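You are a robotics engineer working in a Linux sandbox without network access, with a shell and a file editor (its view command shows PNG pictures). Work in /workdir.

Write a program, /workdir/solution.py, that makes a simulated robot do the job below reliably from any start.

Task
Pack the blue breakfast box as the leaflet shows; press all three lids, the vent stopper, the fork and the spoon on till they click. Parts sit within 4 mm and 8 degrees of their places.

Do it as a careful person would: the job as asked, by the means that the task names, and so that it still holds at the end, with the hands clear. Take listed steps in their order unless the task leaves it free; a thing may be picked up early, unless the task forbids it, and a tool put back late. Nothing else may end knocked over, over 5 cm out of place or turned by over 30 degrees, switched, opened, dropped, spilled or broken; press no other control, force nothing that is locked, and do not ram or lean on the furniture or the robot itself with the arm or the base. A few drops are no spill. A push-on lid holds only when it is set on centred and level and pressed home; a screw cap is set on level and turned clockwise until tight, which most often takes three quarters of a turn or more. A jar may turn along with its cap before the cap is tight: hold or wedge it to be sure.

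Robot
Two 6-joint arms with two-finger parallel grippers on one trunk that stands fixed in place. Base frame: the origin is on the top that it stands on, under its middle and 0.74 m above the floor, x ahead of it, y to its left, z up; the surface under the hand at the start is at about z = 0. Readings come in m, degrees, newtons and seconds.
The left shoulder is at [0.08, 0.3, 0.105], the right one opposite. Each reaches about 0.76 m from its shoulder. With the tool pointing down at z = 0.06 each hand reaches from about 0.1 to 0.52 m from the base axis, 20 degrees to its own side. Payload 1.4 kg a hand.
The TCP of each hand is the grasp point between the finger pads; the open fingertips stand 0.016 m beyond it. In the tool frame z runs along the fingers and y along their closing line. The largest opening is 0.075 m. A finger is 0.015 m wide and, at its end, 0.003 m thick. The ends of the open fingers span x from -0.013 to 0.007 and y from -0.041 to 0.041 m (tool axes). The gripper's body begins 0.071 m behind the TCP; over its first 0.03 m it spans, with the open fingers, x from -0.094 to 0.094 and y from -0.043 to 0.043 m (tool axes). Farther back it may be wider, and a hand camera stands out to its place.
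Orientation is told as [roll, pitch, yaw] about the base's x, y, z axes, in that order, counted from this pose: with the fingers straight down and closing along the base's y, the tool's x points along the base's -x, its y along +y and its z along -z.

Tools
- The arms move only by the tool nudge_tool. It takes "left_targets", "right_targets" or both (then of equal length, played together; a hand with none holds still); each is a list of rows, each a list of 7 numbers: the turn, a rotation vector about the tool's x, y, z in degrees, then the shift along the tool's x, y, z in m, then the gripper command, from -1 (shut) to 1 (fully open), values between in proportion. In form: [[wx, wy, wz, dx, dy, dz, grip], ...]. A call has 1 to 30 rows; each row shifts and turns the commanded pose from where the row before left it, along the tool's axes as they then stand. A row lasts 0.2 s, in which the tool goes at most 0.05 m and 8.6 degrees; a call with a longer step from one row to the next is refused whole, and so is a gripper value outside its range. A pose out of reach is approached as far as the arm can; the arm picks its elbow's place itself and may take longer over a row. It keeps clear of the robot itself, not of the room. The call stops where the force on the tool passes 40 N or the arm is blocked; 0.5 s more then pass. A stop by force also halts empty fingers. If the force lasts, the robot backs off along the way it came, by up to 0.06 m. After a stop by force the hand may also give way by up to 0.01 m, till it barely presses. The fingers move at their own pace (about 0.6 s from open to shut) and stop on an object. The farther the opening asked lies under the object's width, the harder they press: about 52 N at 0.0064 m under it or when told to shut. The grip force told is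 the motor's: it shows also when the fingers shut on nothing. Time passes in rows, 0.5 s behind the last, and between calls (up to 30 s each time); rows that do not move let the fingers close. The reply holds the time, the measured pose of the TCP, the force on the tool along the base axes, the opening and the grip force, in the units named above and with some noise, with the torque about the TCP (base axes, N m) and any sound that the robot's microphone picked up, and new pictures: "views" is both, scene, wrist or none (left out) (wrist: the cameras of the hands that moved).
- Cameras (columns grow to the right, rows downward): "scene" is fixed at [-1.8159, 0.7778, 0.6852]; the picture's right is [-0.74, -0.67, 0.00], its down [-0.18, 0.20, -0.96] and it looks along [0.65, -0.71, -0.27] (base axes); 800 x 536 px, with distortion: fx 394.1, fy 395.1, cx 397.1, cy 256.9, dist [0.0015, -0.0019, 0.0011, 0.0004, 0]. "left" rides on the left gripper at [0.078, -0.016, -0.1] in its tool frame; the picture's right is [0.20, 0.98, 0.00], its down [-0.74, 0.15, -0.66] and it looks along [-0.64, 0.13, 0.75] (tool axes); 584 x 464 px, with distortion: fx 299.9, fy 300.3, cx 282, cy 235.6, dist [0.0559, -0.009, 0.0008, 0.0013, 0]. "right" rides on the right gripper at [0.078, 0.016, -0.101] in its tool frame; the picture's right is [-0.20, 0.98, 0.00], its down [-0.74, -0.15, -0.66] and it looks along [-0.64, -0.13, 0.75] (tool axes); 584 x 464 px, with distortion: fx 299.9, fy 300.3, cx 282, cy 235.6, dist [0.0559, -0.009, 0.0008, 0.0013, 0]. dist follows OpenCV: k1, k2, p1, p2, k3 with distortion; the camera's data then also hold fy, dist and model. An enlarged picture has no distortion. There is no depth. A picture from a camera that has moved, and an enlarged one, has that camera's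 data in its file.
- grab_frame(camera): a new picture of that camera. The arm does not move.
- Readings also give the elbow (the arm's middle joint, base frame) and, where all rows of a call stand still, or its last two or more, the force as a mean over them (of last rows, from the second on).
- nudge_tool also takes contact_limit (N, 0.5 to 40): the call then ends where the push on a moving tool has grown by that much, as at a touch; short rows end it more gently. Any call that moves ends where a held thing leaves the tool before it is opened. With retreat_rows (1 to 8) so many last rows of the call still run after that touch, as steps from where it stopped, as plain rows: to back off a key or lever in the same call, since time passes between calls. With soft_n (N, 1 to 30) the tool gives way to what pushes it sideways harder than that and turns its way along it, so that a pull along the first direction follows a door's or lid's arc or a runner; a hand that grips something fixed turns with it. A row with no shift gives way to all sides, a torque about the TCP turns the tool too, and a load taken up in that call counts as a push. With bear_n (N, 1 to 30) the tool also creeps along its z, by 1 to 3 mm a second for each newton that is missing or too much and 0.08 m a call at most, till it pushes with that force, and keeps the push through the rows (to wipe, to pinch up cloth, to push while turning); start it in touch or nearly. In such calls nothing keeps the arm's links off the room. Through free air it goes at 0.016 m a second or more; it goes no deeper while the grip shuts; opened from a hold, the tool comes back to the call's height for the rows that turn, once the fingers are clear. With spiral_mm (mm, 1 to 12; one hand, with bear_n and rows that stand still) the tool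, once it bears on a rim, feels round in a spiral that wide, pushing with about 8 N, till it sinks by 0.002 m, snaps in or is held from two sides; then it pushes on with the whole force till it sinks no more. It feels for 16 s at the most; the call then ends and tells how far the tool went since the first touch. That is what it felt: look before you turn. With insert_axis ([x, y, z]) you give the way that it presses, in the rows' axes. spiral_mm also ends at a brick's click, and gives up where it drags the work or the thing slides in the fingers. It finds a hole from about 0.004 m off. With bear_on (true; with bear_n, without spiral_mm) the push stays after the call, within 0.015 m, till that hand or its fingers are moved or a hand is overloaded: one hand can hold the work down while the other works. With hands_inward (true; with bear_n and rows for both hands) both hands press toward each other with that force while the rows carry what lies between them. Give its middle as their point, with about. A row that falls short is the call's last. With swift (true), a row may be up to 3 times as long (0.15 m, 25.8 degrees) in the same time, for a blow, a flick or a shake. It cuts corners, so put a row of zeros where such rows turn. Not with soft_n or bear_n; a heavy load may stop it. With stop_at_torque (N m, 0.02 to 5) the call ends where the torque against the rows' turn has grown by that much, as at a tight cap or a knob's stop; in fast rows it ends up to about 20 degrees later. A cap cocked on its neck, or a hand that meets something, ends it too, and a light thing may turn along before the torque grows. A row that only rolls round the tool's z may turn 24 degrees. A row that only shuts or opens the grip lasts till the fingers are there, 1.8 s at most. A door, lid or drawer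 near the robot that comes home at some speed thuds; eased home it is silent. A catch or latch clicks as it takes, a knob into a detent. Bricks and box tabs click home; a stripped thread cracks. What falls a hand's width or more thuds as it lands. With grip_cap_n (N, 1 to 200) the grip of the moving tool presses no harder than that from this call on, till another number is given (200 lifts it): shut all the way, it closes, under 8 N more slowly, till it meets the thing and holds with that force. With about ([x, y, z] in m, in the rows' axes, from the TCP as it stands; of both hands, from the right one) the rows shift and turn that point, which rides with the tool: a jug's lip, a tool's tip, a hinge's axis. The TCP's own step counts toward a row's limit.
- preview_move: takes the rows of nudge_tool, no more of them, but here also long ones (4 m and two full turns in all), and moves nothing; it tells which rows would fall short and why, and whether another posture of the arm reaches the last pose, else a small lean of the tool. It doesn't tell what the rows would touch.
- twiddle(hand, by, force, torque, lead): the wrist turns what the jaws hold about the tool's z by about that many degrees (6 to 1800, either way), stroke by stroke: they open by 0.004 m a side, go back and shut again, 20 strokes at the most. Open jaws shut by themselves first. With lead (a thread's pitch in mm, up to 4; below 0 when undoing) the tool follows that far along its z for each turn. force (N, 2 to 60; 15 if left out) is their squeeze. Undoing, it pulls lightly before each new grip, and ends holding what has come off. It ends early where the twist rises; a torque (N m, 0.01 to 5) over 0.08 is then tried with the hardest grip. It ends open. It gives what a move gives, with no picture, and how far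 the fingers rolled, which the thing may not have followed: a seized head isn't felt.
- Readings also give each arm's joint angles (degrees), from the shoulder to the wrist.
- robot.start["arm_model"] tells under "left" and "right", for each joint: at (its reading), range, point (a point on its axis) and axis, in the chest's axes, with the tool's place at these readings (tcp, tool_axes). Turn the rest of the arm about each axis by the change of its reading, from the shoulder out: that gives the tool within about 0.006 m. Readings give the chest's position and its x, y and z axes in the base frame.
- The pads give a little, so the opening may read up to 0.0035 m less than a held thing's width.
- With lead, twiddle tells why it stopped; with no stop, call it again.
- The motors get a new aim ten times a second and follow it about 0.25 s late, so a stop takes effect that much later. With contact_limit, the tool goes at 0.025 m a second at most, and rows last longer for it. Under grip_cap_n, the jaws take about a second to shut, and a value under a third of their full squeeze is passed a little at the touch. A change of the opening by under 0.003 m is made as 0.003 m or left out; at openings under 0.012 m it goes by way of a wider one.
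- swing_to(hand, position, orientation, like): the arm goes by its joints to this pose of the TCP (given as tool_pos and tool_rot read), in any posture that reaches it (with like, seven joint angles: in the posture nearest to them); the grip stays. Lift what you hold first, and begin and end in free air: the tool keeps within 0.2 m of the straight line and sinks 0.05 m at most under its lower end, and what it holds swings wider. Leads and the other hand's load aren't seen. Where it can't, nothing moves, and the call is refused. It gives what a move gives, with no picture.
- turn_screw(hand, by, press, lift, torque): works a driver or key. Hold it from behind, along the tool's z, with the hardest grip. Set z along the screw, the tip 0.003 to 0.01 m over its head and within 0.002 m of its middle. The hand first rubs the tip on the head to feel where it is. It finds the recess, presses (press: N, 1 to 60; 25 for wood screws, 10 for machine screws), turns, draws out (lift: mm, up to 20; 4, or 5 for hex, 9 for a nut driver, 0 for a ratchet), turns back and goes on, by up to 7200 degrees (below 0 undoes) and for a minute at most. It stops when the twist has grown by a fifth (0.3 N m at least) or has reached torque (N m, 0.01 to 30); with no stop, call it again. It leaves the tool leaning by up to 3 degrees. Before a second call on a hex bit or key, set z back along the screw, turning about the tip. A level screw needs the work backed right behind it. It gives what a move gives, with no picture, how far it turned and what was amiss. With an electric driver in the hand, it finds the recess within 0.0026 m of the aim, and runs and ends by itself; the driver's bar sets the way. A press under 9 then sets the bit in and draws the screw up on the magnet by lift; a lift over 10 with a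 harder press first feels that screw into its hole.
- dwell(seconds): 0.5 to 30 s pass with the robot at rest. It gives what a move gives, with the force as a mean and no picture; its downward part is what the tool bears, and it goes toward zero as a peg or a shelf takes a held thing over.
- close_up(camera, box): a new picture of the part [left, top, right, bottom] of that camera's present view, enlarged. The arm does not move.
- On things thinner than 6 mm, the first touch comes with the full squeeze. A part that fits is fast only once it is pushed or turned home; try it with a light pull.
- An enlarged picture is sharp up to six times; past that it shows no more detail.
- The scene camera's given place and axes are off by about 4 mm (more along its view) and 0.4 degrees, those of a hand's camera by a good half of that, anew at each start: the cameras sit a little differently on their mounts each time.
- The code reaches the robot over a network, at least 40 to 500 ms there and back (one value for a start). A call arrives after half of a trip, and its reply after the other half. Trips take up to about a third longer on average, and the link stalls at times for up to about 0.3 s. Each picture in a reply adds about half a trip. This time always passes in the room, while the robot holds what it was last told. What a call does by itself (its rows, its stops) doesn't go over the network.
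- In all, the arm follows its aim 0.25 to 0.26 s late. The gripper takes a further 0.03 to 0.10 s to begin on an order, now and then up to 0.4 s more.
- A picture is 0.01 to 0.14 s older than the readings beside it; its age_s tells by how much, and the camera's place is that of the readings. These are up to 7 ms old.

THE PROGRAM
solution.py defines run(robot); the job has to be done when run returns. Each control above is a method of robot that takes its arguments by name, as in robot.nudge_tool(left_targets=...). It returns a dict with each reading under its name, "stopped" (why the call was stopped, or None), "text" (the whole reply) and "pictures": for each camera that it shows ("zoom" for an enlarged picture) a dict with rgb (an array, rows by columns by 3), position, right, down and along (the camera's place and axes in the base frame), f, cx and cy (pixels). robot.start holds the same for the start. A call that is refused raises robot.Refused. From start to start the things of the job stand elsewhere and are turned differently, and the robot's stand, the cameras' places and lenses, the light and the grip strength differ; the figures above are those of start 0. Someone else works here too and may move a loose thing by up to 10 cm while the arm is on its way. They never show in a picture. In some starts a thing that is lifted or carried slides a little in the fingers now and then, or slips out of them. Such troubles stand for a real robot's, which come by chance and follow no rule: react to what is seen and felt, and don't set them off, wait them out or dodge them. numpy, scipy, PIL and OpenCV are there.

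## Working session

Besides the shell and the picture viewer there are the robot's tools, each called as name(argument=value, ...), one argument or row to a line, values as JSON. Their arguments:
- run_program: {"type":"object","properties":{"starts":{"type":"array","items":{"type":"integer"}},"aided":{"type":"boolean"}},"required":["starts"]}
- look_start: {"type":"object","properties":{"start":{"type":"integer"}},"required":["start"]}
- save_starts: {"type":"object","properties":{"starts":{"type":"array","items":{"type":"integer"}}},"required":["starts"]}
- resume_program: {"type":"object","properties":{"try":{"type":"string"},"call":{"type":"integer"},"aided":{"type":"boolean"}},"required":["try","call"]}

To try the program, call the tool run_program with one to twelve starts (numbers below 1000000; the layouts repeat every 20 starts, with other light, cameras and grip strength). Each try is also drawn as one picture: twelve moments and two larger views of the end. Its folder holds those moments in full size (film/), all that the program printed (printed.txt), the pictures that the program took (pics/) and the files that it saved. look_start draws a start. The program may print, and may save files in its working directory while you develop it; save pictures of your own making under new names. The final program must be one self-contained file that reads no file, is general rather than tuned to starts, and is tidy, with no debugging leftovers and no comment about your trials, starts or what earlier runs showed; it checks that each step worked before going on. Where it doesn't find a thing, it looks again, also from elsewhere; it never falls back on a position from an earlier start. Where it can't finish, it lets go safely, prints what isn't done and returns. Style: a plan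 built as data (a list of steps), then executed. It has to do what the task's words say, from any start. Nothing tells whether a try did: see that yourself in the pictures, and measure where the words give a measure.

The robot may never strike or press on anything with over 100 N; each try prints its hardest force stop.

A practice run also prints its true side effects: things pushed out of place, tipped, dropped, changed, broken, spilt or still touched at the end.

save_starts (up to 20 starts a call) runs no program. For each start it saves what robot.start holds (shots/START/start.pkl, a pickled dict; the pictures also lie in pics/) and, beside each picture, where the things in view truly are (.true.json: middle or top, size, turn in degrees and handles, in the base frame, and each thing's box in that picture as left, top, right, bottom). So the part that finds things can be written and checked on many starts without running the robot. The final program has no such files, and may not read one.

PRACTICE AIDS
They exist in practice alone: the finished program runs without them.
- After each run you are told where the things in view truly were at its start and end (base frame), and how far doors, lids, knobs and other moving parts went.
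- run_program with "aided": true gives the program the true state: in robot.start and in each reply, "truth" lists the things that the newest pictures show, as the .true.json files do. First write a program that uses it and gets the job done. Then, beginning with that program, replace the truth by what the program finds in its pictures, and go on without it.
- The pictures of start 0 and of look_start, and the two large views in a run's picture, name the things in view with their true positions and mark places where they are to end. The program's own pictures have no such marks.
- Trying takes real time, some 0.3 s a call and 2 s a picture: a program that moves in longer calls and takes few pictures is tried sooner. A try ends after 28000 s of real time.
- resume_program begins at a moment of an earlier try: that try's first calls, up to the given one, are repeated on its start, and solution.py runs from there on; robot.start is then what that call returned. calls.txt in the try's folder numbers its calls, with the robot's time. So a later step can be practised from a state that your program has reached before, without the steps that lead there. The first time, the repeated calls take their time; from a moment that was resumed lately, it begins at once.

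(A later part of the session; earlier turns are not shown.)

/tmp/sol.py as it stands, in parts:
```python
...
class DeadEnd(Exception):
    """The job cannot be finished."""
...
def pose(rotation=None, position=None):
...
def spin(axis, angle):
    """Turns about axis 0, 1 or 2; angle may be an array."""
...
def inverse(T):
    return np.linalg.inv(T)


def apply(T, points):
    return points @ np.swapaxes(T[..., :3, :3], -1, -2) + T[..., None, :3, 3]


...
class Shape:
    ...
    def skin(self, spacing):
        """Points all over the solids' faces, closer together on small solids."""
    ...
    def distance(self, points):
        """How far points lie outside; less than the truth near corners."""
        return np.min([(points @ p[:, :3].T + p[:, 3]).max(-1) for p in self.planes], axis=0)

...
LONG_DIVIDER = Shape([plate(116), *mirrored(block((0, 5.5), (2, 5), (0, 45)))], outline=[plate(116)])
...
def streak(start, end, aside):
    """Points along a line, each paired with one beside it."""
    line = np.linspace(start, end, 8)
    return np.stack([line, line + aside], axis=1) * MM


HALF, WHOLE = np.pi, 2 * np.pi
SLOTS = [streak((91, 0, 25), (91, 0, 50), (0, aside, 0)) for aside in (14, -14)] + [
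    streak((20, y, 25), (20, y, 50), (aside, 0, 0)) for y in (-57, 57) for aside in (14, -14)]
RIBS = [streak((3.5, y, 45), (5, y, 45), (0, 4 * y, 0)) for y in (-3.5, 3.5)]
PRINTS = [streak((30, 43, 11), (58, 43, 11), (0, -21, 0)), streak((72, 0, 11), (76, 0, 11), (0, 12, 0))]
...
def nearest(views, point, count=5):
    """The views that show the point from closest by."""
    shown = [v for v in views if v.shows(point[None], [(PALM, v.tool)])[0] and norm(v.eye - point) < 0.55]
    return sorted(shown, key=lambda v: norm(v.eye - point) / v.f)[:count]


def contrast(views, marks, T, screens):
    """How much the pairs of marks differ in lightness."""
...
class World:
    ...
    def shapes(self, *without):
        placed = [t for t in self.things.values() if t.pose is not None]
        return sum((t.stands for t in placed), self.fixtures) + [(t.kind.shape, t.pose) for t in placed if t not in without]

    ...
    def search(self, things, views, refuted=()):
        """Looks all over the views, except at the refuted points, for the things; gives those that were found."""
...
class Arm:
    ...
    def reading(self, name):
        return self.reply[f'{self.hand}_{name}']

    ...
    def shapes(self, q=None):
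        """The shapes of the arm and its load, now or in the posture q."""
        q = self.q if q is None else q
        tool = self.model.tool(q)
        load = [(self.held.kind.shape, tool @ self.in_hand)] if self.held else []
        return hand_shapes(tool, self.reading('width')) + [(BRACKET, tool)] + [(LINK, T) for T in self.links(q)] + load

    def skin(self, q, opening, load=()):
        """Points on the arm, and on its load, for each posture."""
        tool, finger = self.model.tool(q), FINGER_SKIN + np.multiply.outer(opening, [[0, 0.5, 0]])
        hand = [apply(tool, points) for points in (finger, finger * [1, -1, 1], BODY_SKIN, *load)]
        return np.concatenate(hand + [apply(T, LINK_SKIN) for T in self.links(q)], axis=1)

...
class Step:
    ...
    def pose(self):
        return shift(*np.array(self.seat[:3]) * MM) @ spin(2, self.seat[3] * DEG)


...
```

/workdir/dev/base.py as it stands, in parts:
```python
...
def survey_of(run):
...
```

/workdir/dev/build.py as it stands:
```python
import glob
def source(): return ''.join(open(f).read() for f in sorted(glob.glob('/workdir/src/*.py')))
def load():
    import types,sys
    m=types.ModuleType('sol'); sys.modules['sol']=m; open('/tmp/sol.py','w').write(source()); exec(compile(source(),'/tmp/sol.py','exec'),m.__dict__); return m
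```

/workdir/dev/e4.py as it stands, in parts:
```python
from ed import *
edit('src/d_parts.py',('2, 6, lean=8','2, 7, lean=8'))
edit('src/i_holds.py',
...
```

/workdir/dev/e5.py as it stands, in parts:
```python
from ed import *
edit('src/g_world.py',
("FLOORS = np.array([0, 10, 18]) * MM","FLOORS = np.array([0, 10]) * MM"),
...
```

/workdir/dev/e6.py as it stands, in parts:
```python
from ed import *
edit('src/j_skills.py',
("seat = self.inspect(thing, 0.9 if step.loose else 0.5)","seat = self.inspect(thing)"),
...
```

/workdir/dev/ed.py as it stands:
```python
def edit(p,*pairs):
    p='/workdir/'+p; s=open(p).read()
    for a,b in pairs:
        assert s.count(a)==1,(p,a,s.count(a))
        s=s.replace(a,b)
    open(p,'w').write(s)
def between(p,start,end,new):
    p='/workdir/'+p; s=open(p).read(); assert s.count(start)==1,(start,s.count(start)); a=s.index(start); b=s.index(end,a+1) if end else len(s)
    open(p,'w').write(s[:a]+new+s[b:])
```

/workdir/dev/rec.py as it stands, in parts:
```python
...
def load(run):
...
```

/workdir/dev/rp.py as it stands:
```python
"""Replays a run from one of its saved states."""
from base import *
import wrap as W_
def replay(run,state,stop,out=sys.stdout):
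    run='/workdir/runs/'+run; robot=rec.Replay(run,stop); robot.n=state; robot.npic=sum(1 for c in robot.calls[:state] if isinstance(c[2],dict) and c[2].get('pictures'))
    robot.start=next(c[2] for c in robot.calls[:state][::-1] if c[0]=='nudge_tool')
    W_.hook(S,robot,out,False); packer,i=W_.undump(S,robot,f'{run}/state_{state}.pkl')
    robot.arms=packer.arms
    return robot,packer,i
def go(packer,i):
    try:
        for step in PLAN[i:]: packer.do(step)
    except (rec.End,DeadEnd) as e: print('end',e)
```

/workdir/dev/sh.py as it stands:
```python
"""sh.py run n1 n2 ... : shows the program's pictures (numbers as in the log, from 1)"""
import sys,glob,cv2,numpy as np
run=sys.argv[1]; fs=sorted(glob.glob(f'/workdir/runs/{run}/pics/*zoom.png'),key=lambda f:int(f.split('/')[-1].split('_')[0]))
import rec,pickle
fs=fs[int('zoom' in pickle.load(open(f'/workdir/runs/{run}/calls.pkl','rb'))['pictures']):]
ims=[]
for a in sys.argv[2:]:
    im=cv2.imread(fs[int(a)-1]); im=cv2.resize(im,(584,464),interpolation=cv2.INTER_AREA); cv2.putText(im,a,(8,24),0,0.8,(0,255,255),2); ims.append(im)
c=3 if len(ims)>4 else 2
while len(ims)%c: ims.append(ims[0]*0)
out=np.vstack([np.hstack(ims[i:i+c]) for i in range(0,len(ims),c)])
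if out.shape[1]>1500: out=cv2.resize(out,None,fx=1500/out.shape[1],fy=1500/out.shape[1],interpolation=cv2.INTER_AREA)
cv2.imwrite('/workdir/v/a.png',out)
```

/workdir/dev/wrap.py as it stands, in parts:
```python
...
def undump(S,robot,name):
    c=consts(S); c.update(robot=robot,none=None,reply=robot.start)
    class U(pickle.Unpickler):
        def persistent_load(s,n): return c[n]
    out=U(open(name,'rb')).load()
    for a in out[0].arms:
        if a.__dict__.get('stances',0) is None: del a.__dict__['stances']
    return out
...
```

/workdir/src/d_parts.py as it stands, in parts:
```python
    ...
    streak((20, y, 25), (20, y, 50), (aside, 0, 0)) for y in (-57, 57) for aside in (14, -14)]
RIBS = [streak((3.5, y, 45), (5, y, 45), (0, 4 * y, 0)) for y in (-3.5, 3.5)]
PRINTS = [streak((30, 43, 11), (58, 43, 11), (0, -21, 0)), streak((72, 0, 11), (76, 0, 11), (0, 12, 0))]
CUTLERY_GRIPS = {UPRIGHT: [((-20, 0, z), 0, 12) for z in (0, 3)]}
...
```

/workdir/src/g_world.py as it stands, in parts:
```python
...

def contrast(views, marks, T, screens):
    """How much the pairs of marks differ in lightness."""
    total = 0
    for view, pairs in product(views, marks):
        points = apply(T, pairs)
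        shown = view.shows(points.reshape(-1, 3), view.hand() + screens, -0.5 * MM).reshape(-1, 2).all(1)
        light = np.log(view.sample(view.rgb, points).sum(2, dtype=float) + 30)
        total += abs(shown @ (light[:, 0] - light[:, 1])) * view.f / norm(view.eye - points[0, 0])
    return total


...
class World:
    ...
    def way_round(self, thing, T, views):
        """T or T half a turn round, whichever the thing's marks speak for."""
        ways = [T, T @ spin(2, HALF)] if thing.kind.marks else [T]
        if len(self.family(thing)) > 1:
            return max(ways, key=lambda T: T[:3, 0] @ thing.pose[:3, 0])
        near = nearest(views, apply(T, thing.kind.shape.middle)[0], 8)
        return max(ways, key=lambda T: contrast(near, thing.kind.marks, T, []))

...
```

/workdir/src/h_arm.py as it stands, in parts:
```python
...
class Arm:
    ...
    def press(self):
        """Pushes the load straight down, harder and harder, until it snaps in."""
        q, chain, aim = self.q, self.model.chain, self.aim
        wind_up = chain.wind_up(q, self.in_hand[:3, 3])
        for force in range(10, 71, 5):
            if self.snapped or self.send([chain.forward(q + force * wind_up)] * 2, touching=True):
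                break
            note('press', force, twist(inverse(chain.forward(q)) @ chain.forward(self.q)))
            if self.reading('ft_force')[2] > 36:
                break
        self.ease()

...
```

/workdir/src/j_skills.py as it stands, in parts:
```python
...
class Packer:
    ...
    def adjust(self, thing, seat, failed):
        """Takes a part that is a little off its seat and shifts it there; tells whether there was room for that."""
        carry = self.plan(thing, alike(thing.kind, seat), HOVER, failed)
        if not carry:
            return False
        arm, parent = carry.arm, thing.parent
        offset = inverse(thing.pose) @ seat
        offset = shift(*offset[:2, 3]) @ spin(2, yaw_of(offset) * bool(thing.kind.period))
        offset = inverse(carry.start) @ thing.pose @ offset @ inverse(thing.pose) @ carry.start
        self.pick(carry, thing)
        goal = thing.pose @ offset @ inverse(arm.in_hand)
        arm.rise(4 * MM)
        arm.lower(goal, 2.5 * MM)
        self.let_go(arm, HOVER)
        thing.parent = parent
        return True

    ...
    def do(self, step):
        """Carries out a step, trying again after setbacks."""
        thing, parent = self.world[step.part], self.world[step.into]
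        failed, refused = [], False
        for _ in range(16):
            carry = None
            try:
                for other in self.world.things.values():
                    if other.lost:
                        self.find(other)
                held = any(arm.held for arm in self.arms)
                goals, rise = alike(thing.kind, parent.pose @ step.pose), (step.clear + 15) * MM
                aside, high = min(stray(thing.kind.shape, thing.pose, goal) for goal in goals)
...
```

```bash
cd /workdir; cat > dev/t11.py <<'EOF'
from base import *
D=pickle.load(open('ribs.pkl','rb'))
FACE=[streak((5.7,y,10),(5.7,y,40),(0,3,0)) for y in np.arange(-9,9,3)]
for run,(T,V) in D.items():
    row=[]
    for marks,own in ((RIBS,0),(RIBS,1),(FACE,1),(FACE+RIBS,1)):
        c=[contrast(V,marks,X,[(LONG_DIVIDER,X)]*own)/1e4 for X in (T,T@spin(2,HALF))]
        row.append('%5.1f %5.1f |'%tuple(c))
    print(run,*row,[int(np.degrees(np.arctan2(*apply(inverse(T),v.eye)[0][1::-1]))) for v in V])
EOF
./py t11.py
```

```text
065_start106   3.1   2.0 |   3.1   2.0 |   8.9   0.1 |  11.9   2.2 | [-71, 11, -152]
065_start112   4.0   0.7 |   4.0   0.7 |   4.2   0.6 |   8.2   1.3 | [-102, -13, -178]
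065_start113   4.1   0.4 |   4.1   0.4 |   7.1   0.1 |  11.2   0.5 | [-77, 5, -134]
065_start114   1.7   1.3 |   1.7   1.3 |   6.9   0.1 |   8.6   1.4 | [-123, -28, -70]
065_start115   4.3   0.3 |   4.3   0.3 |   3.2   0.8 |   7.5   1.0 | [-101, -24, -145]
065_start116   4.7   0.4 |   4.7   0.4 |   2.9   0.2 |   7.6   0.6 | [-133, -49, 176]
065_start117   5.2   1.0 |   5.2   1.0 |   5.1   0.2 |  10.3   1.2 | [-109, 129, -21]
065_start118   4.9   0.2 |   4.9   0.2 |   2.4   0.1 |   7.3   0.3 | [-135, -51, 178]
065_start119   5.9   0.6 |   5.9   0.6 |   2.8   0.1 |   8.8   0.7 | [-136, -50, 175]
065_start124   2.8   0.4 |   2.8   0.4 |   4.5   1.0 |   7.3   1.5 | [-102, -13, -165]
065_start126   3.9   1.9 |   3.9   1.9 |   8.9   0.2 |  12.8   2.1 | [-70, 0, -126]
065_start127   3.0   2.8 |   3.0   2.8 |   4.7   0.4 |   7.7   3.2 | [-117, -16, -175]
075_start129   6.7   0.6 |   6.7   0.6 |   4.6   0.0 |  11.2   0.6 | [-145, -60, 165]
075_start132   5.0   1.0 |   5.0   1.0 |   5.4   0.8 |  10.4   1.8 | [-101, -12, -179]
075_start134   2.5   0.5 |   2.5   0.5 |   6.4   0.1 |   9.0   0.6 | [-122, -28, -70]
075_start135   4.7   0.5 |   4.7   0.5 |   4.0   1.1 |   8.7   1.7 | [-101, -11, -152]
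075_start138   5.0   0.2 |   5.0   0.2 |   2.4   0.1 |   7.4   0.3 | [-134, -51, 176]
075_start141   4.1   0.6 |   4.1   0.6 |   4.4   1.0 |   8.4   1.6 | [-99, -7, 176]
075_start143   5.8   1.7 |   5.8   1.7 |   5.5   1.2 |  11.4   2.9 | [-106, -25, -172]
075_start144   3.6   0.7 |   3.6   0.7 |   4.8   0.8 |   8.4   1.5 | [-101, -12, -176]
075_start146   3.1   3.2 |   3.1   3.2 |   9.2   0.2 |  12.3   3.3 | [-70, 0, -153]
075_start147   4.6   0.8 |   4.6   0.8 |   4.8   0.4 |   9.4   1.2 | [-112, -15, -177]
075_start154   2.9   0.5 |   2.9   0.5 |   3.8   0.2 |   6.8   0.8 | [-123, -28, -167]
075_start164   2.8   0.7 |   2.8   0.7 |   4.5   0.8 |   7.3   1.5 | [-102, -14, -165]
```

```bash
cd /workdir; cat > dev/t12.py <<'EOF'
from base import *
import wrap as W_
FACE=[streak((5.7,y,10),(5.7,y,40),(0,3,0)) for y in np.arange(-9,9,3)]
for d in sorted(glob.glob('/workdir/runs/0[67][5]_*'))[int(sys.argv[1])::2]:
    run=os.path.basename(d); st=min(int(f.split('_')[-1][:-4]) for f in glob.glob(d+'/state_*.pkl'))
    _,V=survey_of(run)
    class R: start=rec.load(d)[0]
    W=W_.undump(S,R,f'{d}/state_{st}.pkl')[0].world
    row=[]
    for name,marks,own in (('box',SLOTS,0),('box',SLOTS,1),('box lid',PRINTS,0),('box lid',PRINTS,1),('long divider',RIBS,0),('long divider',RIBS+FACE,1)):
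        t=W[name]; near=nearest(V,t.middle,8)
        row.append('%5.1f %5.1f |'%tuple(contrast(near,marks,X,[(t.kind.shape,X)]*own)/1e4 for X in (t.pose,t.pose@spin(2,HALF))))
    print(run,*row,flush=True)
EOF
(./py t12.py 0 > /tmp/a.txt & ./py t12.py 1 > /tmp/b.txt; wait); sort /tmp/a.txt /tmp/b.txt
```

```text
065_start106   4.6   0.6 |   0.0   0.0 |  10.7   1.9 |  10.7   1.9 |   0.9   0.2 |   2.4   0.4 |
065_start112   4.4   0.5 |   0.0   0.0 |   4.0   1.2 |   3.8   1.2 |   1.1   0.1 |   1.3   0.2 |
065_start113   5.2   0.5 |   0.0   0.0 |   4.0   0.9 |   3.8   0.9 |   1.2   0.2 |   2.2   0.3 |
065_start114   5.6   0.4 |   0.0   0.0 |   3.9   1.1 |   3.9   1.1 |   1.9   0.3 |   4.4   0.4 |
065_start115   4.9   0.4 |   0.0   0.0 |   3.9   1.0 |   3.9   1.0 |   1.2   0.1 |   1.4   0.2 |
065_start116   3.6   0.5 |   0.0   0.0 |   3.5   0.3 |   3.5   0.3 |   1.7   0.2 |   4.0   0.3 |
065_start117   4.6   0.7 |   0.0   0.0 |   4.2   0.9 |   4.2   0.9 |   2.0   0.2 |   6.3   0.3 |
065_start118   4.2   0.5 |   0.0   0.0 |   5.6   0.3 |   5.6   0.3 |   1.6   0.2 |   3.6   0.3 |
065_start119   4.3   0.7 |   0.0   0.0 |   3.5   0.3 |   3.5   0.3 |   2.2   0.3 |   4.4   0.3 |
065_start124   4.6   0.5 |   0.0   0.0 |   3.8   0.6 |   3.8   0.6 |   1.0   0.1 |   1.5   0.2 |
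065_start126   5.2   0.6 |   0.0   0.0 |   9.2   1.7 |   9.2   1.7 |   1.0   0.2 |   2.1   0.3 |
065_start127   3.8   0.7 |   0.0   0.0 |   3.8   0.3 |   3.8   0.3 |   1.8   0.8 |   2.6   1.0 |
075_start129   6.5   1.3 |   0.0   0.0 |   3.7   0.3 |   3.7   0.3 |   3.1   0.4 |   6.3   0.4 |
075_start132   4.8   0.4 |   0.0   0.0 |   4.1   1.2 |   3.9   1.2 |   1.4   0.1 |   1.7   0.2 |
075_start134   4.7   0.5 |   0.0   0.0 |   3.8   1.1 |   3.8   1.1 |   2.1   0.2 |   3.6   0.3 |
075_start135   4.3   0.5 |   0.0   0.0 |   3.8   1.0 |   3.8   1.0 |   1.1   0.1 |   1.2   0.2 |
075_start138   5.1   0.4 |   0.0   0.0 |   5.8   0.3 |   5.8   0.3 |   1.6   0.3 |   4.4   0.4 |
075_start141   4.9   0.5 |   0.0   0.0 |   4.1   0.6 |   4.1   0.6 |   0.7   0.2 |   2.0   0.2 |
075_start143   4.7   0.6 |   0.0   0.0 |   4.2   1.2 |   4.2   1.2 |   2.3   0.5 |   5.1   0.8 |
075_start144   5.0   0.6 |   0.0   0.0 |   3.9   0.6 |   3.9   0.6 |   1.0   0.1 |   1.2   0.3 |
075_start146   3.7   0.4 |   0.0   0.0 |   9.6   1.7 |   9.6   1.7 |   1.6   0.1 |   2.5   0.2 |
075_start147   3.6   0.4 |   0.0   0.0 |   4.0   0.6 |   4.0   0.6 |   1.3   0.2 |   1.6   0.3 |
075_start154   5.6   0.4 |   0.0   0.0 |   2.4   1.1 |   2.4   1.1 |   1.7   0.2 |   4.2   0.3 |
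075_start164   3.5   0.5 |   0.0   0.0 |   3.7   0.6 |   3.7   0.6 |   1.0   0.1 |   1.2   0.3 |
```

```bash
cd /workdir; ./py - <<'EOF'
from ed import edit
edit('src/d_parts.py',
("RIBS = [streak((3.5, y, 45), (5, y, 45), (0, 4 * y, 0)) for y in (-3.5, 3.5)]\n",
"""RIBS = [streak((3.5, y, 45), (5, y, 45), (0, 4 * y, 0)) for y in (-3.5, 3.5)] + [
    streak((5.7, y, 10), (5.7, y, 40), (0, 3, 0)) for y in range(-9, 9, 3)]
"""))
edit('src/g_world.py',
('''def contrast(views, marks, T, screens):
    """How much the pairs of marks differ in lightness."""
    total = 0
    for view, pairs in product(views, marks):
''','''def contrast(views, kind, T):
    """How much the pairs of marks differ in lightness; on a thin plate they show from one side only."""
    total, screens = 0, [] if kind.stable else [(kind.shape, T)]
    for view, pairs in product(views, kind.marks):
'''),
("contrast(near, thing.kind.marks, T, [])","contrast(near, thing.kind, T)"))
edit('src/j_skills.py',
("        failed, refused = [], False\n","        failed, refused, stuck = [], False, False\n"),
('''                if not carry:
                    raise DeadEnd(f'no hand can take the {thing.name} to its place')
''','''                if not carry and (held or stuck):
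                    raise DeadEnd(f'no hand can take the {thing.name} to its place')
                if not carry:
                    thing.lost = stuck = True
                    continue
'''))
EOF
./lg 075_start135 428 600 150 | grep '^#' | grep -v allows | head -70
```

```text
#434/126 orient stopper 10.9 m0.44 s283 90 m0.89 s341 180 m0.33 s376
#434/126 carry stopper ('right', 16.6, 'relay', 10, 10)
#436/127 sight stopper [-0.2 -0.1 0.1 -0.1 0.9 -0.1] m0.99 s113
#438/128 sight stopper [0.1 0 0.3 -1 0.3 -0.2] m0.98 s116
#440/128 down -1.18 [-0.2 0.1 -0.1 0.4 0 1.1] [0 0 0]
#454/131 orient stopper 15.6 m0.62 s283 90 m0.86 s299 168 m0.44 s365
#454/131 carry stopper ('right', 11.3, 'relay', 40, 50)
#457/132 sight stopper [-1.9 -1.2 0 -1.7 0.8 0] m1.00 s93
#459/133 sight stopper [-1.7 -1.1 -0.4 0.4 0.2 -0.1] m0.98 s91
#461/133 down 26.6 [0 2.4 0.5 21.6 0.4 -16] [0 0 0]
#462/133 setback the fingers did not get round the stopper
#462/133 carry stopper ('right', 13.9, 'relay', 4, 0)
#465/134 sight stopper [0.1 0.2 -0.1 2 -1.6 0.1] m0.93 s93
#467/135 sight stopper [0.1 -0.1 -0.2 0.2 0.3 -0.1] m0.95 s93
#469/135 down 0.772 [0 0 0.1 0.3 -1.4 -0.8] [0 0 0]
#483/138 orient stopper 0.000103 m0.47 s282 92.2 m0.93 s303 169 m0.44 s366
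#483/138 carry stopper ('right', 14.3, 'relay', 2, 0)
#485/139 sight stopper [-1.3 -0.7 -0.3 0.1 1.3 0] m0.90 s92
#487/140 sight stopper [0 -0.1 0 -0.1 0.6 -0.1] m0.95 s90
#489/140 down 0.0236 [-0.1 -0.1 0.4 -0.8 -0.3 0] [0 0 0]
#505/143 orient stopper 7.33e-05 m0.54 s280 90 m0.85 s303 180 m0.45 s378
#505/143 carry stopper ('right', 11.9, 'relay', 40, 50)
#507/144 sight stopper [2.2 0.3 -0.2 1.2 -2.2 0] m1.00 s93
#509/145 sight stopper [1.3 0.1 0.4 0.5 -0.7 -0.2] m0.96 s70
#512/145 down 7.8 [-0.2 1.3 0.3 6.2 1.2 -4.9] [0 0 0]
#513/145 setback the fingers did not get round the stopper
#513/145 carry stopper ('right', 14.4, 'relay', 4, 0)
#515/146 sight stopper [0.8 -0.1 0.1 -2.3 2.5 0.1] m0.96 s93
#517/147 sight stopper [0.9 0.2 0 0.5 -0.1 -0.1] m0.92 s94
#519/147 down 1.57 [-0.4 0 0.2 0.7 0 -1.6] [0 0 0]
#534/150 orient stopper 0.000719 m0.49 s279 90 m0.82 s303 180 m0.41 s375
#534/150 carry stopper ('right', 13.3, '', 45, 45)
#537/151 sight stopper [0.2 0 -0.1 0.7 -1.6 -0.6] m0.88 s100
#539/152 sight stopper [-1 0 0 0.3 0.2 -0.4] m0.91 s111
#541/152 down -1.02 [0.2 -0.2 -0.1 0.4 -0.1 1] [0 0 0]
#549/153 sight box lid [-0.2 0 0.3 -0.4 0.6 0] m0.99 s479
#550/154 watcher box lid [0.4 -0.1 0.1 -0.1 1.4 -1.6] m0.76 s949 m0.96 s954
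#550/154 held stopper [0 -0.3 0 -0.5 0.2 0.7] m0.71 s74
#550/154 slid? [0 8.1 0 -2.1 0.1 1] m0.86 s79
#550/154 sight box lid [-0.1 0 0 0 0.1 0.1] m0.97 s1433
#550/154 at est(76.3 0.3 99.4 0) true(75.7 -0.8 101 0 t2)
#553/155 sight box lid [0 0 -0.2 1.2 -0.1 0.3] m0.98 s442
#554/156 watcher box lid [0.3 -0.1 -0.2 1 1.3 -1.4] m0.76 s896 m0.95 s898
#554/156 held stopper [0 0.1 0 0 0.1 0] m0.82 s74
#554/156 slid? [0 0.1 0 0 0.1 0] m0.82 s74
#554/156 sight box lid [0 0 0 0 0 -0.1] m0.96 s1341
#554/156 at est(75.7 -0.8 76.7 0) true(74.8 -1.9 78 0 t10)
#558/157 sight box lid [0 0 0 -0.1 0.1 -0.2] m0.99 s399
#559/158 watcher box lid [0.4 -0.1 -0.2 0.8 1.5 -1.8] m0.75 s853 m0.92 s861
#559/158 held stopper [0 0 0 0 0 0] m0.81 s74
#559/158 sight box lid [0.1 0.1 0 0.1 0.1 -0.3] m0.95 s1263
#559/158 at est(74.7 0.5 64.2 0) true(74.5 0.1 66 0 t10)
#559/158 down 1.07 2.96 2.87
#560/158 press 10 [0 0.2 0.2 -1.7 0.8 0.9]
#561/158 press 15 [0.2 0.2 0.2 -2 0.8 1.3]
#562/158 press 20 [0 -0.1 0.1 -3.7 1 2.6]
#563/158 press 25 [0.1 0 0.2 -4.1 1.5 3.2]
#564/158 press 30 [-0.1 0 -0.1 -4.2 1.2 3.6]
#565/158 press 35 [0 0.2 -0.3 -5 1.9 4.2]
#566/158 press 40 [-0.4 0.2 -0.5 -5.5 2 5]
#567/158 press 45 [-0.7 0.2 -0.7 -6.5 3.2 6.2]
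#568/158 press 50 [-0.6 0.1 -0.7 -6.7 3.5 6.6]
#569/158 press 55 [-0.9 -0.1 -0.8 -8.5 4.1 8.3]
#570/158 press 60 [-0.8 -0.2 -0.8 -9.3 4.2 9.5]
#571/158 press 65 [-1 -0.3 -0.9 -10.3 4.6 9.9]
#572/158 press 70 [-0.8 -0.4 -0.8 -10.3 4.9 10.3]
#573/158 pressed False [0.6 3.8 -0.3 1.2 0.8 2.8]
#575/159 sight box lid [0 0 0.1 -0.2 -1.5 0.6] m0.99 s474
#576/160 watcher box lid [0.5 -0.1 0 0.5 1.5 -1.4] m0.75 s903 m0.95 s903
#576/160 held stopper [0 0.1 0 -0.1 0 -0.3] m0.90 s74
```

```bash
cd /workdir; ./lg 075_start135 455 514 230 | grep -v "^#.*sight" | head -60;  ./lg 075_start135 576 640 150 | grep '^#' | grep -v "allows\|sight\|watcher" | head -40
```

```text
 .456 r n36 [426.6 -162.1 90.8] F [-4 -4 -1] w74.9 g0 
 .458 r n5 grip=200 [425.4 -157.7 50.4] F [-1 -1 1] w28.1 g0 
 .460 r n2 cont=15 [426.1 -161.3 52.3] F [3 0 12] w21.1 g0 
 .461 r n2 [426.3 -162.9 54.7] F [3 3 3] w21.1 g0 
#461/133 down 26.6 [0 2.4 0.5 21.6 0.4 -16] [0 0 0]
 .462 r n6 [427.5 -162 110.4] F [0 0 -1] w21.1 g0 
#462/133 setback the fingers did not get round the stopper
#462/133 carry stopper ('right', 13.9, 'relay', 4, 0)
 .464 r n32 [434.8 -166.2 95.9] F [-5 -1 -2] w74.6 g0 
 .466 r n5 grip=200 [439.2 -166.6 60.3] F [0 0 1] w24.8 g0 
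 .468 r n2 cont=15 [438.8 -166.1 53 ] F [1 -1 1] w24.8 g0 
 .469 r n4 cont=15 [437.1 -167.1 35.9] F [-0 0 1] w24.8 g0 
#469/135 down 0.772 [0 0 0.1 0.3 -1.4 -0.8] [0 0 0]
 .470 r n1 [437 -168 35.6] F [-4 -1 1] w17.2 g52 
 .471 r n1 [437 -168 35.6] F [-3 0 0] w16.8 g52 
 .472 r n6 [439.2 -166.9 93.8] F [-0 -0 -1] w16.8 g52 
 .473 r n2 [438.5 -168.8 83 ] F [-0 0 0] w16.8 g52 
 .474 r n9 cont=15 [439.6 -167.7 40.6] F [0 0 0] w16.8 g52 
 .475 r n1 cont=15 [439.4 -168.1 36 ] F [4 -0 4] w16.8 g52 
 .476 r n1 [439.1 -167.9 35.6] F [0 0 1] w27.7 g0 
 .477 r n6 [439.5 -166.8 94.4] F [-1 -1 -2] w27.7 g0 
 .478 r n9 [371.9 -204.2 122.6] F [1 1 2] w74.6 g0 
 .480 r n10 [445.2 -124.6 124.1] F [-0 -1 -1] w74.6 g0 
 .482 r n15 [423.9 -304 113.6] F [2 -2 0] w74.6 g0 
#483/138 orient stopper 0.000103 m0.47 s282 92.2 m0.93 s303 169 m0.44 s366
#483/138 carry stopper ('right', 14.3, 'relay', 2, 0)
 .484 r n10 [437.8 -166.9 95.5] F [5 1 0] w74.6 g0 
 .486 r n5 grip=200 [438.6 -164.8 60.2] F [-1 -1 1] w23.8 g0 
 .488 r n2 cont=15 [438.2 -164.9 53.1] F [-0 -1 1] w23.8 g0 
 .489 r n4 cont=15 [438.1 -165.3 34.5] F [0 1 1] w23.8 g0 
#489/140 down 0.0236 [-0.1 -0.1 0.4 -0.8 -0.3 0] [0 0 0]
 .490 r n1 [437.8 -165.3 34.4] F [1 1 2] w16.8 g52 
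 .491 r n1 [437.8 -165.3 34.4] F [1 -1 2] w16.8 g52 
 .492 r n6 [438.9 -164.8 90.7] F [-1 0 -2] w16.8 g52 
 .494 r n47 [364.7 -171.8 78.7] F [3 1 0] w16.8 g52 
 .495 r n9 cont=15 [366 -170.4 40 ] F [0 0 2] w16.8 g53 
 .496 r n2 cont=15 [364.7 -172 33 ] F [2 1 2] w16.8 g52 
 .497 r n1 [364 -171 32.9] F [1 -0 1] w26.7 g0 
 .498 r n5 [365.2 -171 91.4] F [1 -0 -2] w26.7 g0 
 .499 r n9 [300.5 -145 130 ] F [1 4 2] w74.6 g0 
 .501 r n17 [372 -242.7 135.5] F [-1 1 -0] w74.6 g0 
 .504 r n39 [355.4 -126.2 122.2] F [-2 -2 -2] w74.6 g0 
#505/143 orient stopper 7.33e-05 m0.54 s280 90 m0.85 s303 180 m0.45 s378
#505/143 carry stopper ('right', 11.9, 'relay', 40, 50)
 .506 r n12 [365.7 -188.1 95.2] F [0 -1 -0] w74.6 g0 
 .508 r n5 grip=200 [366.6 -191.2 57 ] F [-0 0 1] w21.1 g0 
 .510 r n2 cont=15 [367.3 -190.5 49.5] F [-0 1 2] w28.1 g0 
 .511 r n4 cont=15 [368.2 -190.1 40.9] F [-0 -2 14] w28.1 g0 
 .512 r n2 [368.5 -190.3 42.2] F [0 -2 4] w28.1 g0 
#512/145 down 7.8 [-0.2 1.3 0.3 6.2 1.2 -4.9] [0 0 0]
 .513 r n6 [368.1 -189.1 98.9] F [1 -0 -2] w28.1 g0 
#513/145 setback the fingers did not get round the stopper
#513/145 carry stopper ('right', 14.4, 'relay', 4, 0)
 .514 r n30 [367.2 -176.3 94 ] F [-4 -1 -2] w74.6 g0 
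#576/160 held stopper [0 0.1 0 -0.1 0 -0.3] m0.90 s74
#576/160 at est(75.3 0.2 85.1 0) true(74.5 0.1 87 0 t8)
#579/162 held stopper [0 0.2 0 0 0 0] m0.90 s71
#579/162 at est(75.3 -2.2 75.1 0) true(73.9 -3 77 0 t9)
#584/164 held stopper [0 0 0 0 0 0] m0.91 s67
#584/164 at est(75 1.2 62.8 0) true(74.5 0.1 65 0 t8)
#584/164 down 1.7 1.54 1.51
#585/164 press 10 [0.1 0 -0.1 -1.3 0.5 1.6]
#586/164 press 15 [0.2 0 -0.1 -2.1 0.9 1.8]
#587/164 press 20 [0 0.1 0.1 -2.7 0.9 2.2]
#588/164 press 25 [0 0 0.2 -2.8 1.1 2.7]
#589/164 press 30 [-0.1 0.1 0.1 -3.3 1.2 3]
#590/164 press 35 [0.1 0.1 0 -3.9 1.4 3.8]
#591/164 press 40 [0.1 0.2 -0.3 -4.8 2.5 4.4]
#592/164 press 45 [-0.4 0.2 -0.5 -5.7 3 5.3]
#593/164 press 50 [-0.6 0.2 -0.7 -6.4 3.2 6.3]
#594/164 press 55 [-0.6 0.1 -0.7 -7.2 3.5 7.7]
#595/164 press 60 [-0.9 -0.3 -0.6 -8.3 3.9 8.9]
#596/164 press 65 [-0.8 -0.4 -0.5 -8.7 3.8 9.4]
#597/164 press 70 [-0.7 -0.5 -0.6 -9 4.2 10]
#598/164 pressed True [0.4 3.2 -0.4 3.1 1.1 5.3]
#603/165 seated [0 0 0 0.2 0.3 0.1] est(74.8 -0.7 61.4 0) true(73.4 -0.3 63 0 t0)
#603/165 STEP fork
#603/165 carry fork ('right', 2.9, '', 10, 10)
#609/167 down 0.154 [0.1 -0.2 0 0.4 0.4 -0.2] [0 0 0]
#636/169 held fork [0 0.7 0 0.1 0.3 0.5] m1.00 s132
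#636/169 at est(-1.4 -43.5 100.5 0.2) true(-3.6 -42.6 101 0 t0)
#640/171 held fork [0.1 0.2 0 -0.2 0 0.2] m1.00 s130
#640/171 at est(0.4 -43.9 81.6 -0.4) true(-1.5 -43.4 82 -1 t1)
```

```bash
cd /workdir; ./py sh.py 075_start135 132 133 144 145; ./py - <<'EOF'
from rp import *
import io
d='/workdir/runs/075_start135'
st=max(s for s in (int(f.split('_')[-1][:-4]) for f in glob.glob(d+'/state_*.pkl')) if s<434)
robot,packer,i=replay('075_start135',st,9999,io.StringIO())
arm=packer.arms[1]; W=packer.world
names={id(v):n for n,v in vars(S).items() if isinstance(v,Shape)}
for n in (458,460,511):
    arm.reply=robot.calls[n-1][2]; T=arm.tool
    print(n,T[:3,3]*1000,'x',T[:3,0],'z',T[:3,2],np.degrees(arm.q),arm.reading('ft_force'),arm.reading('torque'))
    fin=FINGER_SKIN+[0,arm.reading('width')/2,0]
    for nm,P in (('finger',np.vstack([fin,fin*[1,-1,1]])),('palm',PALM.skin(5*MM)),('bracket',BRACKET.skin(5*MM))):
        P=apply(T,P); r=sorted((round(1000*sh.distance(apply(inverse(X),P)).min(),1),names[id(sh)]) for sh,X in W.shapes() if sh is not STOPPER)[:3]
        print('  ',nm,r,'z',P[:,2].min()*1000)
EOF
```

```text
458 [ 429.5 -160.3   49.7] x [ 0.4 -0.6  0.7] z [ 0.3 -0.6 -0.7] [ 41.9  36.1  90.3  62.8  39.7 -71.7] [-0.9, -1.4, 1.3] [0.03, 0.08, -0.02]
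   finger [(np.float64(4.5), 'BOX_LID'), (np.float64(7.8), 'BOX'), (np.float64(19.0), 'BOARD')] z 28.559386030064054
   palm [(np.float64(-0.0), 'BOX_LID'), (np.float64(5.5), 'BOX'), (np.float64(25.0), 'POT')] z 36.26444638515341
   bracket [(np.float64(13.5), 'BOX_LID'), (np.float64(15.0), 'BOX'), (np.float64(36.2), 'POT')] z 62.54641336405329
460 [ 430.5 -163.5   51.9] x [ 0.3 -0.6  0.7] z [ 0.3 -0.6 -0.7] [ 42.3  37.4  90.   63.5  43.2 -69.1] [2.9, 0.5, 12.5] [1.4, 0.79, -0.05]
   finger [(np.float64(6.2), 'BOX_LID'), (np.float64(8.3), 'BOX'), (np.float64(14.4), 'BOARD')] z 22.865032170667202
   palm [(np.float64(-1.8), 'BOX_LID'), (np.float64(3.4), 'BOX'), (np.float64(20.3), 'BOARD')] z 30.493391822202337
   bracket [(np.float64(11.6), 'BOX_LID'), (np.float64(13.1), 'BOX'), (np.float64(34.1), 'POT')] z 56.82186879428302
511 [ 367.9 -189.8   34.4] x [0.  0.7 0.7] z [-0.   0.7 -0.7] [ -7.5  20.7 120.4  44.4 -45.6  80.9] [-0.3, -2.2, 13.7] [-1.53, 0.31, 0.21]
   finger [(np.float64(-2.2), 'BOARD'), (np.float64(13.4), 'RAIL'), (np.float64(13.7), 'SPOON')] z 7.841999356853563
   palm [(np.float64(5.4), 'BOARD'), (np.float64(10.3), 'SPOON'), (np.float64(36.3), 'RAIL')] z 15.532444533079545
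   bracket [(np.float64(31.5), 'SPOON'), (np.float64(31.8), 'BOARD'), (np.float64(50.1), 'RAIL')] z 41.84908038783333
```

View /workdir/v/a.png

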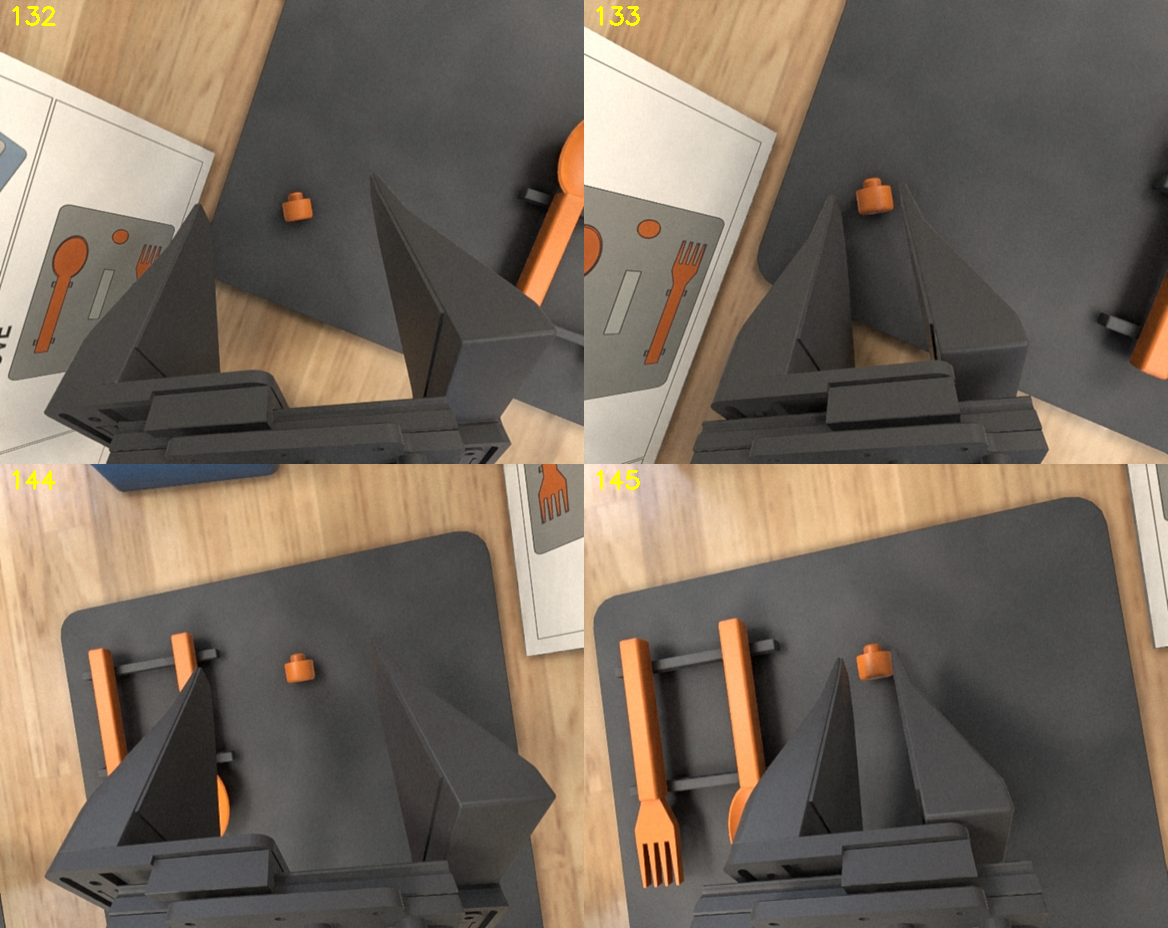

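```bash
cd /workdir; ./py - <<'EOF'
import glob,re,os,numpy as np
n=0
for d in sorted(glob.glob('/workdir/runs/0[4-7]*')):
    if not os.path.exists(d+'/log.txt'): continue
    L=open(d+'/log.txt').read().split('\n')
    for i,l in enumerate(L):
        m=re.search(r'slid\? \[(.*?)\] m(\S+)',l)
        if not m: continue
        n+=1
        v=np.array(m[1].split(),float); h=re.search(r'held (.*?) \[(.*?)\] m(\S+)',L[i-1])
        if not h or h[2]==m[1]: continue
        ats=[re.search(r'at est\((.*?)\) true\((.*?)\)',x) for x in L[i:i+25]]; ats=[a for a in ats if a][:2]
        print(os.path.basename(d),h[1],'m%s>%s'%(h[3],m[2]),'rot %.0f x%.1f z%.1f'%(v[1],v[3],v[5]),*['| %s / %s'%(a[1],a[2]) for a in ats])
print(n)
EOF
```

```text
040_start46 long divider m0.44>0.95 rot 0 x0.2 z14.7 | 25.6 1.2 81.7 -0.0 / 25.0 2.0 82.0 0 t0 | 23.1 1.1 85.1 -0.0 / 23.0 1.0 85.0 0 t0
040_start46 short divider m0.80>0.90 rot 1 x-1.5 z4.8 | 60.5 -2.3 88.9 -0.8 / 60.0 -3.0 89.0 -1 t1 | 57.4 -0.1 85.2 0.1 / 57.0 -1.0 85.0 0 t0
041_start62 stopper m0.72>0.84 rot -4 x1.2 z0.1 | 75.5 -0.0 77.7 0.0 / 74.8 -0.6 77.0 0 t1 | 74.6 0.2 64.7 0.0 / 73.7 0.3 64.0 0 t3
057_start80 stopper m0.74>0.85 rot 5 x-2.6 z0.3 | 74.2 2.6 101.0 0.0 / 73.4 1.0 102.0 0 t1 | 75.0 -1.4 78.2 0.0 / 74.9 -2.9 78.0 0 t5
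057_start86 red pot m0.43>0.94 rot -2 x0.0 z6.5 | 61.9 -27.2 83.2 0.0 / 62.0 -27.0 82.0 0 t3 | 58.5 -29.6 31.4 0.0 / 59.0 -29.0 30.0 0 t1
064_start106 long divider m0.20>0.31 rot -7 x-0.4 z2.2 | 23.2 -1.1 84.9 -0.2 / 22.0 40.0 83.0 1 t7 | 22.3 -0.8 78.9 0.4 / 21.0 41.0 77.0 2 t8
064_start106 long divider m0.18>0.31 rot -7 x0.5 z3.0 | 21.4 0.7 85.9 0.1 / 21.0 42.0 84.0 1 t7 | 22.0 -1.4 79.4 -0.2 / 21.0 40.0 77.0 1 t7
064_start106 long divider m0.15>0.30 rot -8 x0.9 z3.1 | 22.7 0.3 85.7 -0.0 / 22.0 42.0 84.0 1 t9 | 22.2 -1.4 78.5 0.0 / 21.0 41.0 76.0 1 t10
064_start106 long divider m0.16>0.29 rot -9 x3.1 z4.3 | 22.8 -0.1 83.9 -0.0 / 22.0 43.0 82.0 1 t10 | 21.8 -2.4 78.5 -0.2 / 21.0 41.0 76.0 1 t10
064_start106 long divider m0.13>0.26 rot -10 x3.2 z5.0 | 22.4 -0.3 84.5 -0.3 / 22.0 43.0 83.0 1 t12 | 21.6 -2.5 78.6 -0.1 / 21.0 41.0 76.0 1 t12
064_start106 long divider m0.12>0.24 rot -13 x0.8 z5.3 | 21.4 0.0 84.3 -0.1 / 21.0 44.0 83.0 1 t13 | 22.6 -0.9 77.6 0.1 / 22.0 43.0 76.0 1 t14
064_start106 long divider m0.19>0.32 rot -14 x9.8 z9.4 | 21.4 1.6 92.3 -0.8 / 21.0 47.0 91.0 0 t16 | 23.1 -0.1 85.0 0.2 / 22.0 45.0 83.0 1 t15
064_start106 long divider m0.17>0.28 rot -15 x7.4 z9.3 | 21.2 0.0 84.3 0.1 / 21.0 45.0 82.0 1 t16 | 22.0 -1.0 77.6 -0.2 / 22.0 45.0 76.0 1 t17
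064_start106 long divider m0.19>0.30 rot -16 x8.9 z10.4 | 21.5 -0.6 84.7 0.0 / 21.0 45.0 83.0 1 t18 | 22.2 -1.7 77.0 -0.1 / 22.0 45.0 75.0 1 t20
065_start126 first sandwich m0.76>0.90 rot -1 x-0.8 z8.3 | -36.9 -29.0 79.3 -0.4 / -36.0 -30.0 79.0 0 t0 | -38.4 -27.3 30.6 -0.0 / -37.0 -28.0 30.0 0 t0
065_start127 box lid m0.15>0.93 rot -2 x3.3 z10.7 | 2.6 0.7 87.8 0.1 / 2.0 0.0 88.0 0 t2 | -0.1 1.8 81.5 -0.1 / -1.0 1.0 81.0 0 t0
075_start134 stopper m0.69>0.82 rot -1 x-0.1 z0.9 | 75.0 1.0 101.0 0.0 / 75.1 2.7 102.0 0 t1 | 74.0 -1.5 74.7 0.0 / 73.5 0.3 76.0 0 t1
075_start135 stopper m0.71>0.86 rot 8 x-2.1 z1.0 | 76.3 0.3 99.4 0.0 / 75.7 -0.8 101.0 0 t2 | 75.7 -0.8 76.7 0.0 / 74.8 -1.9 78.0 0 t10
075_start154 stopper m0.70>0.91 rot 9 x-2.3 z0.4 | 74.5 2.4 103.9 0.0 / 74.3 1.5 104.0 0 t0 | 74.6 0.1 77.1 0.0 / 73.8 -0.7 77.0 0 t9
233
```

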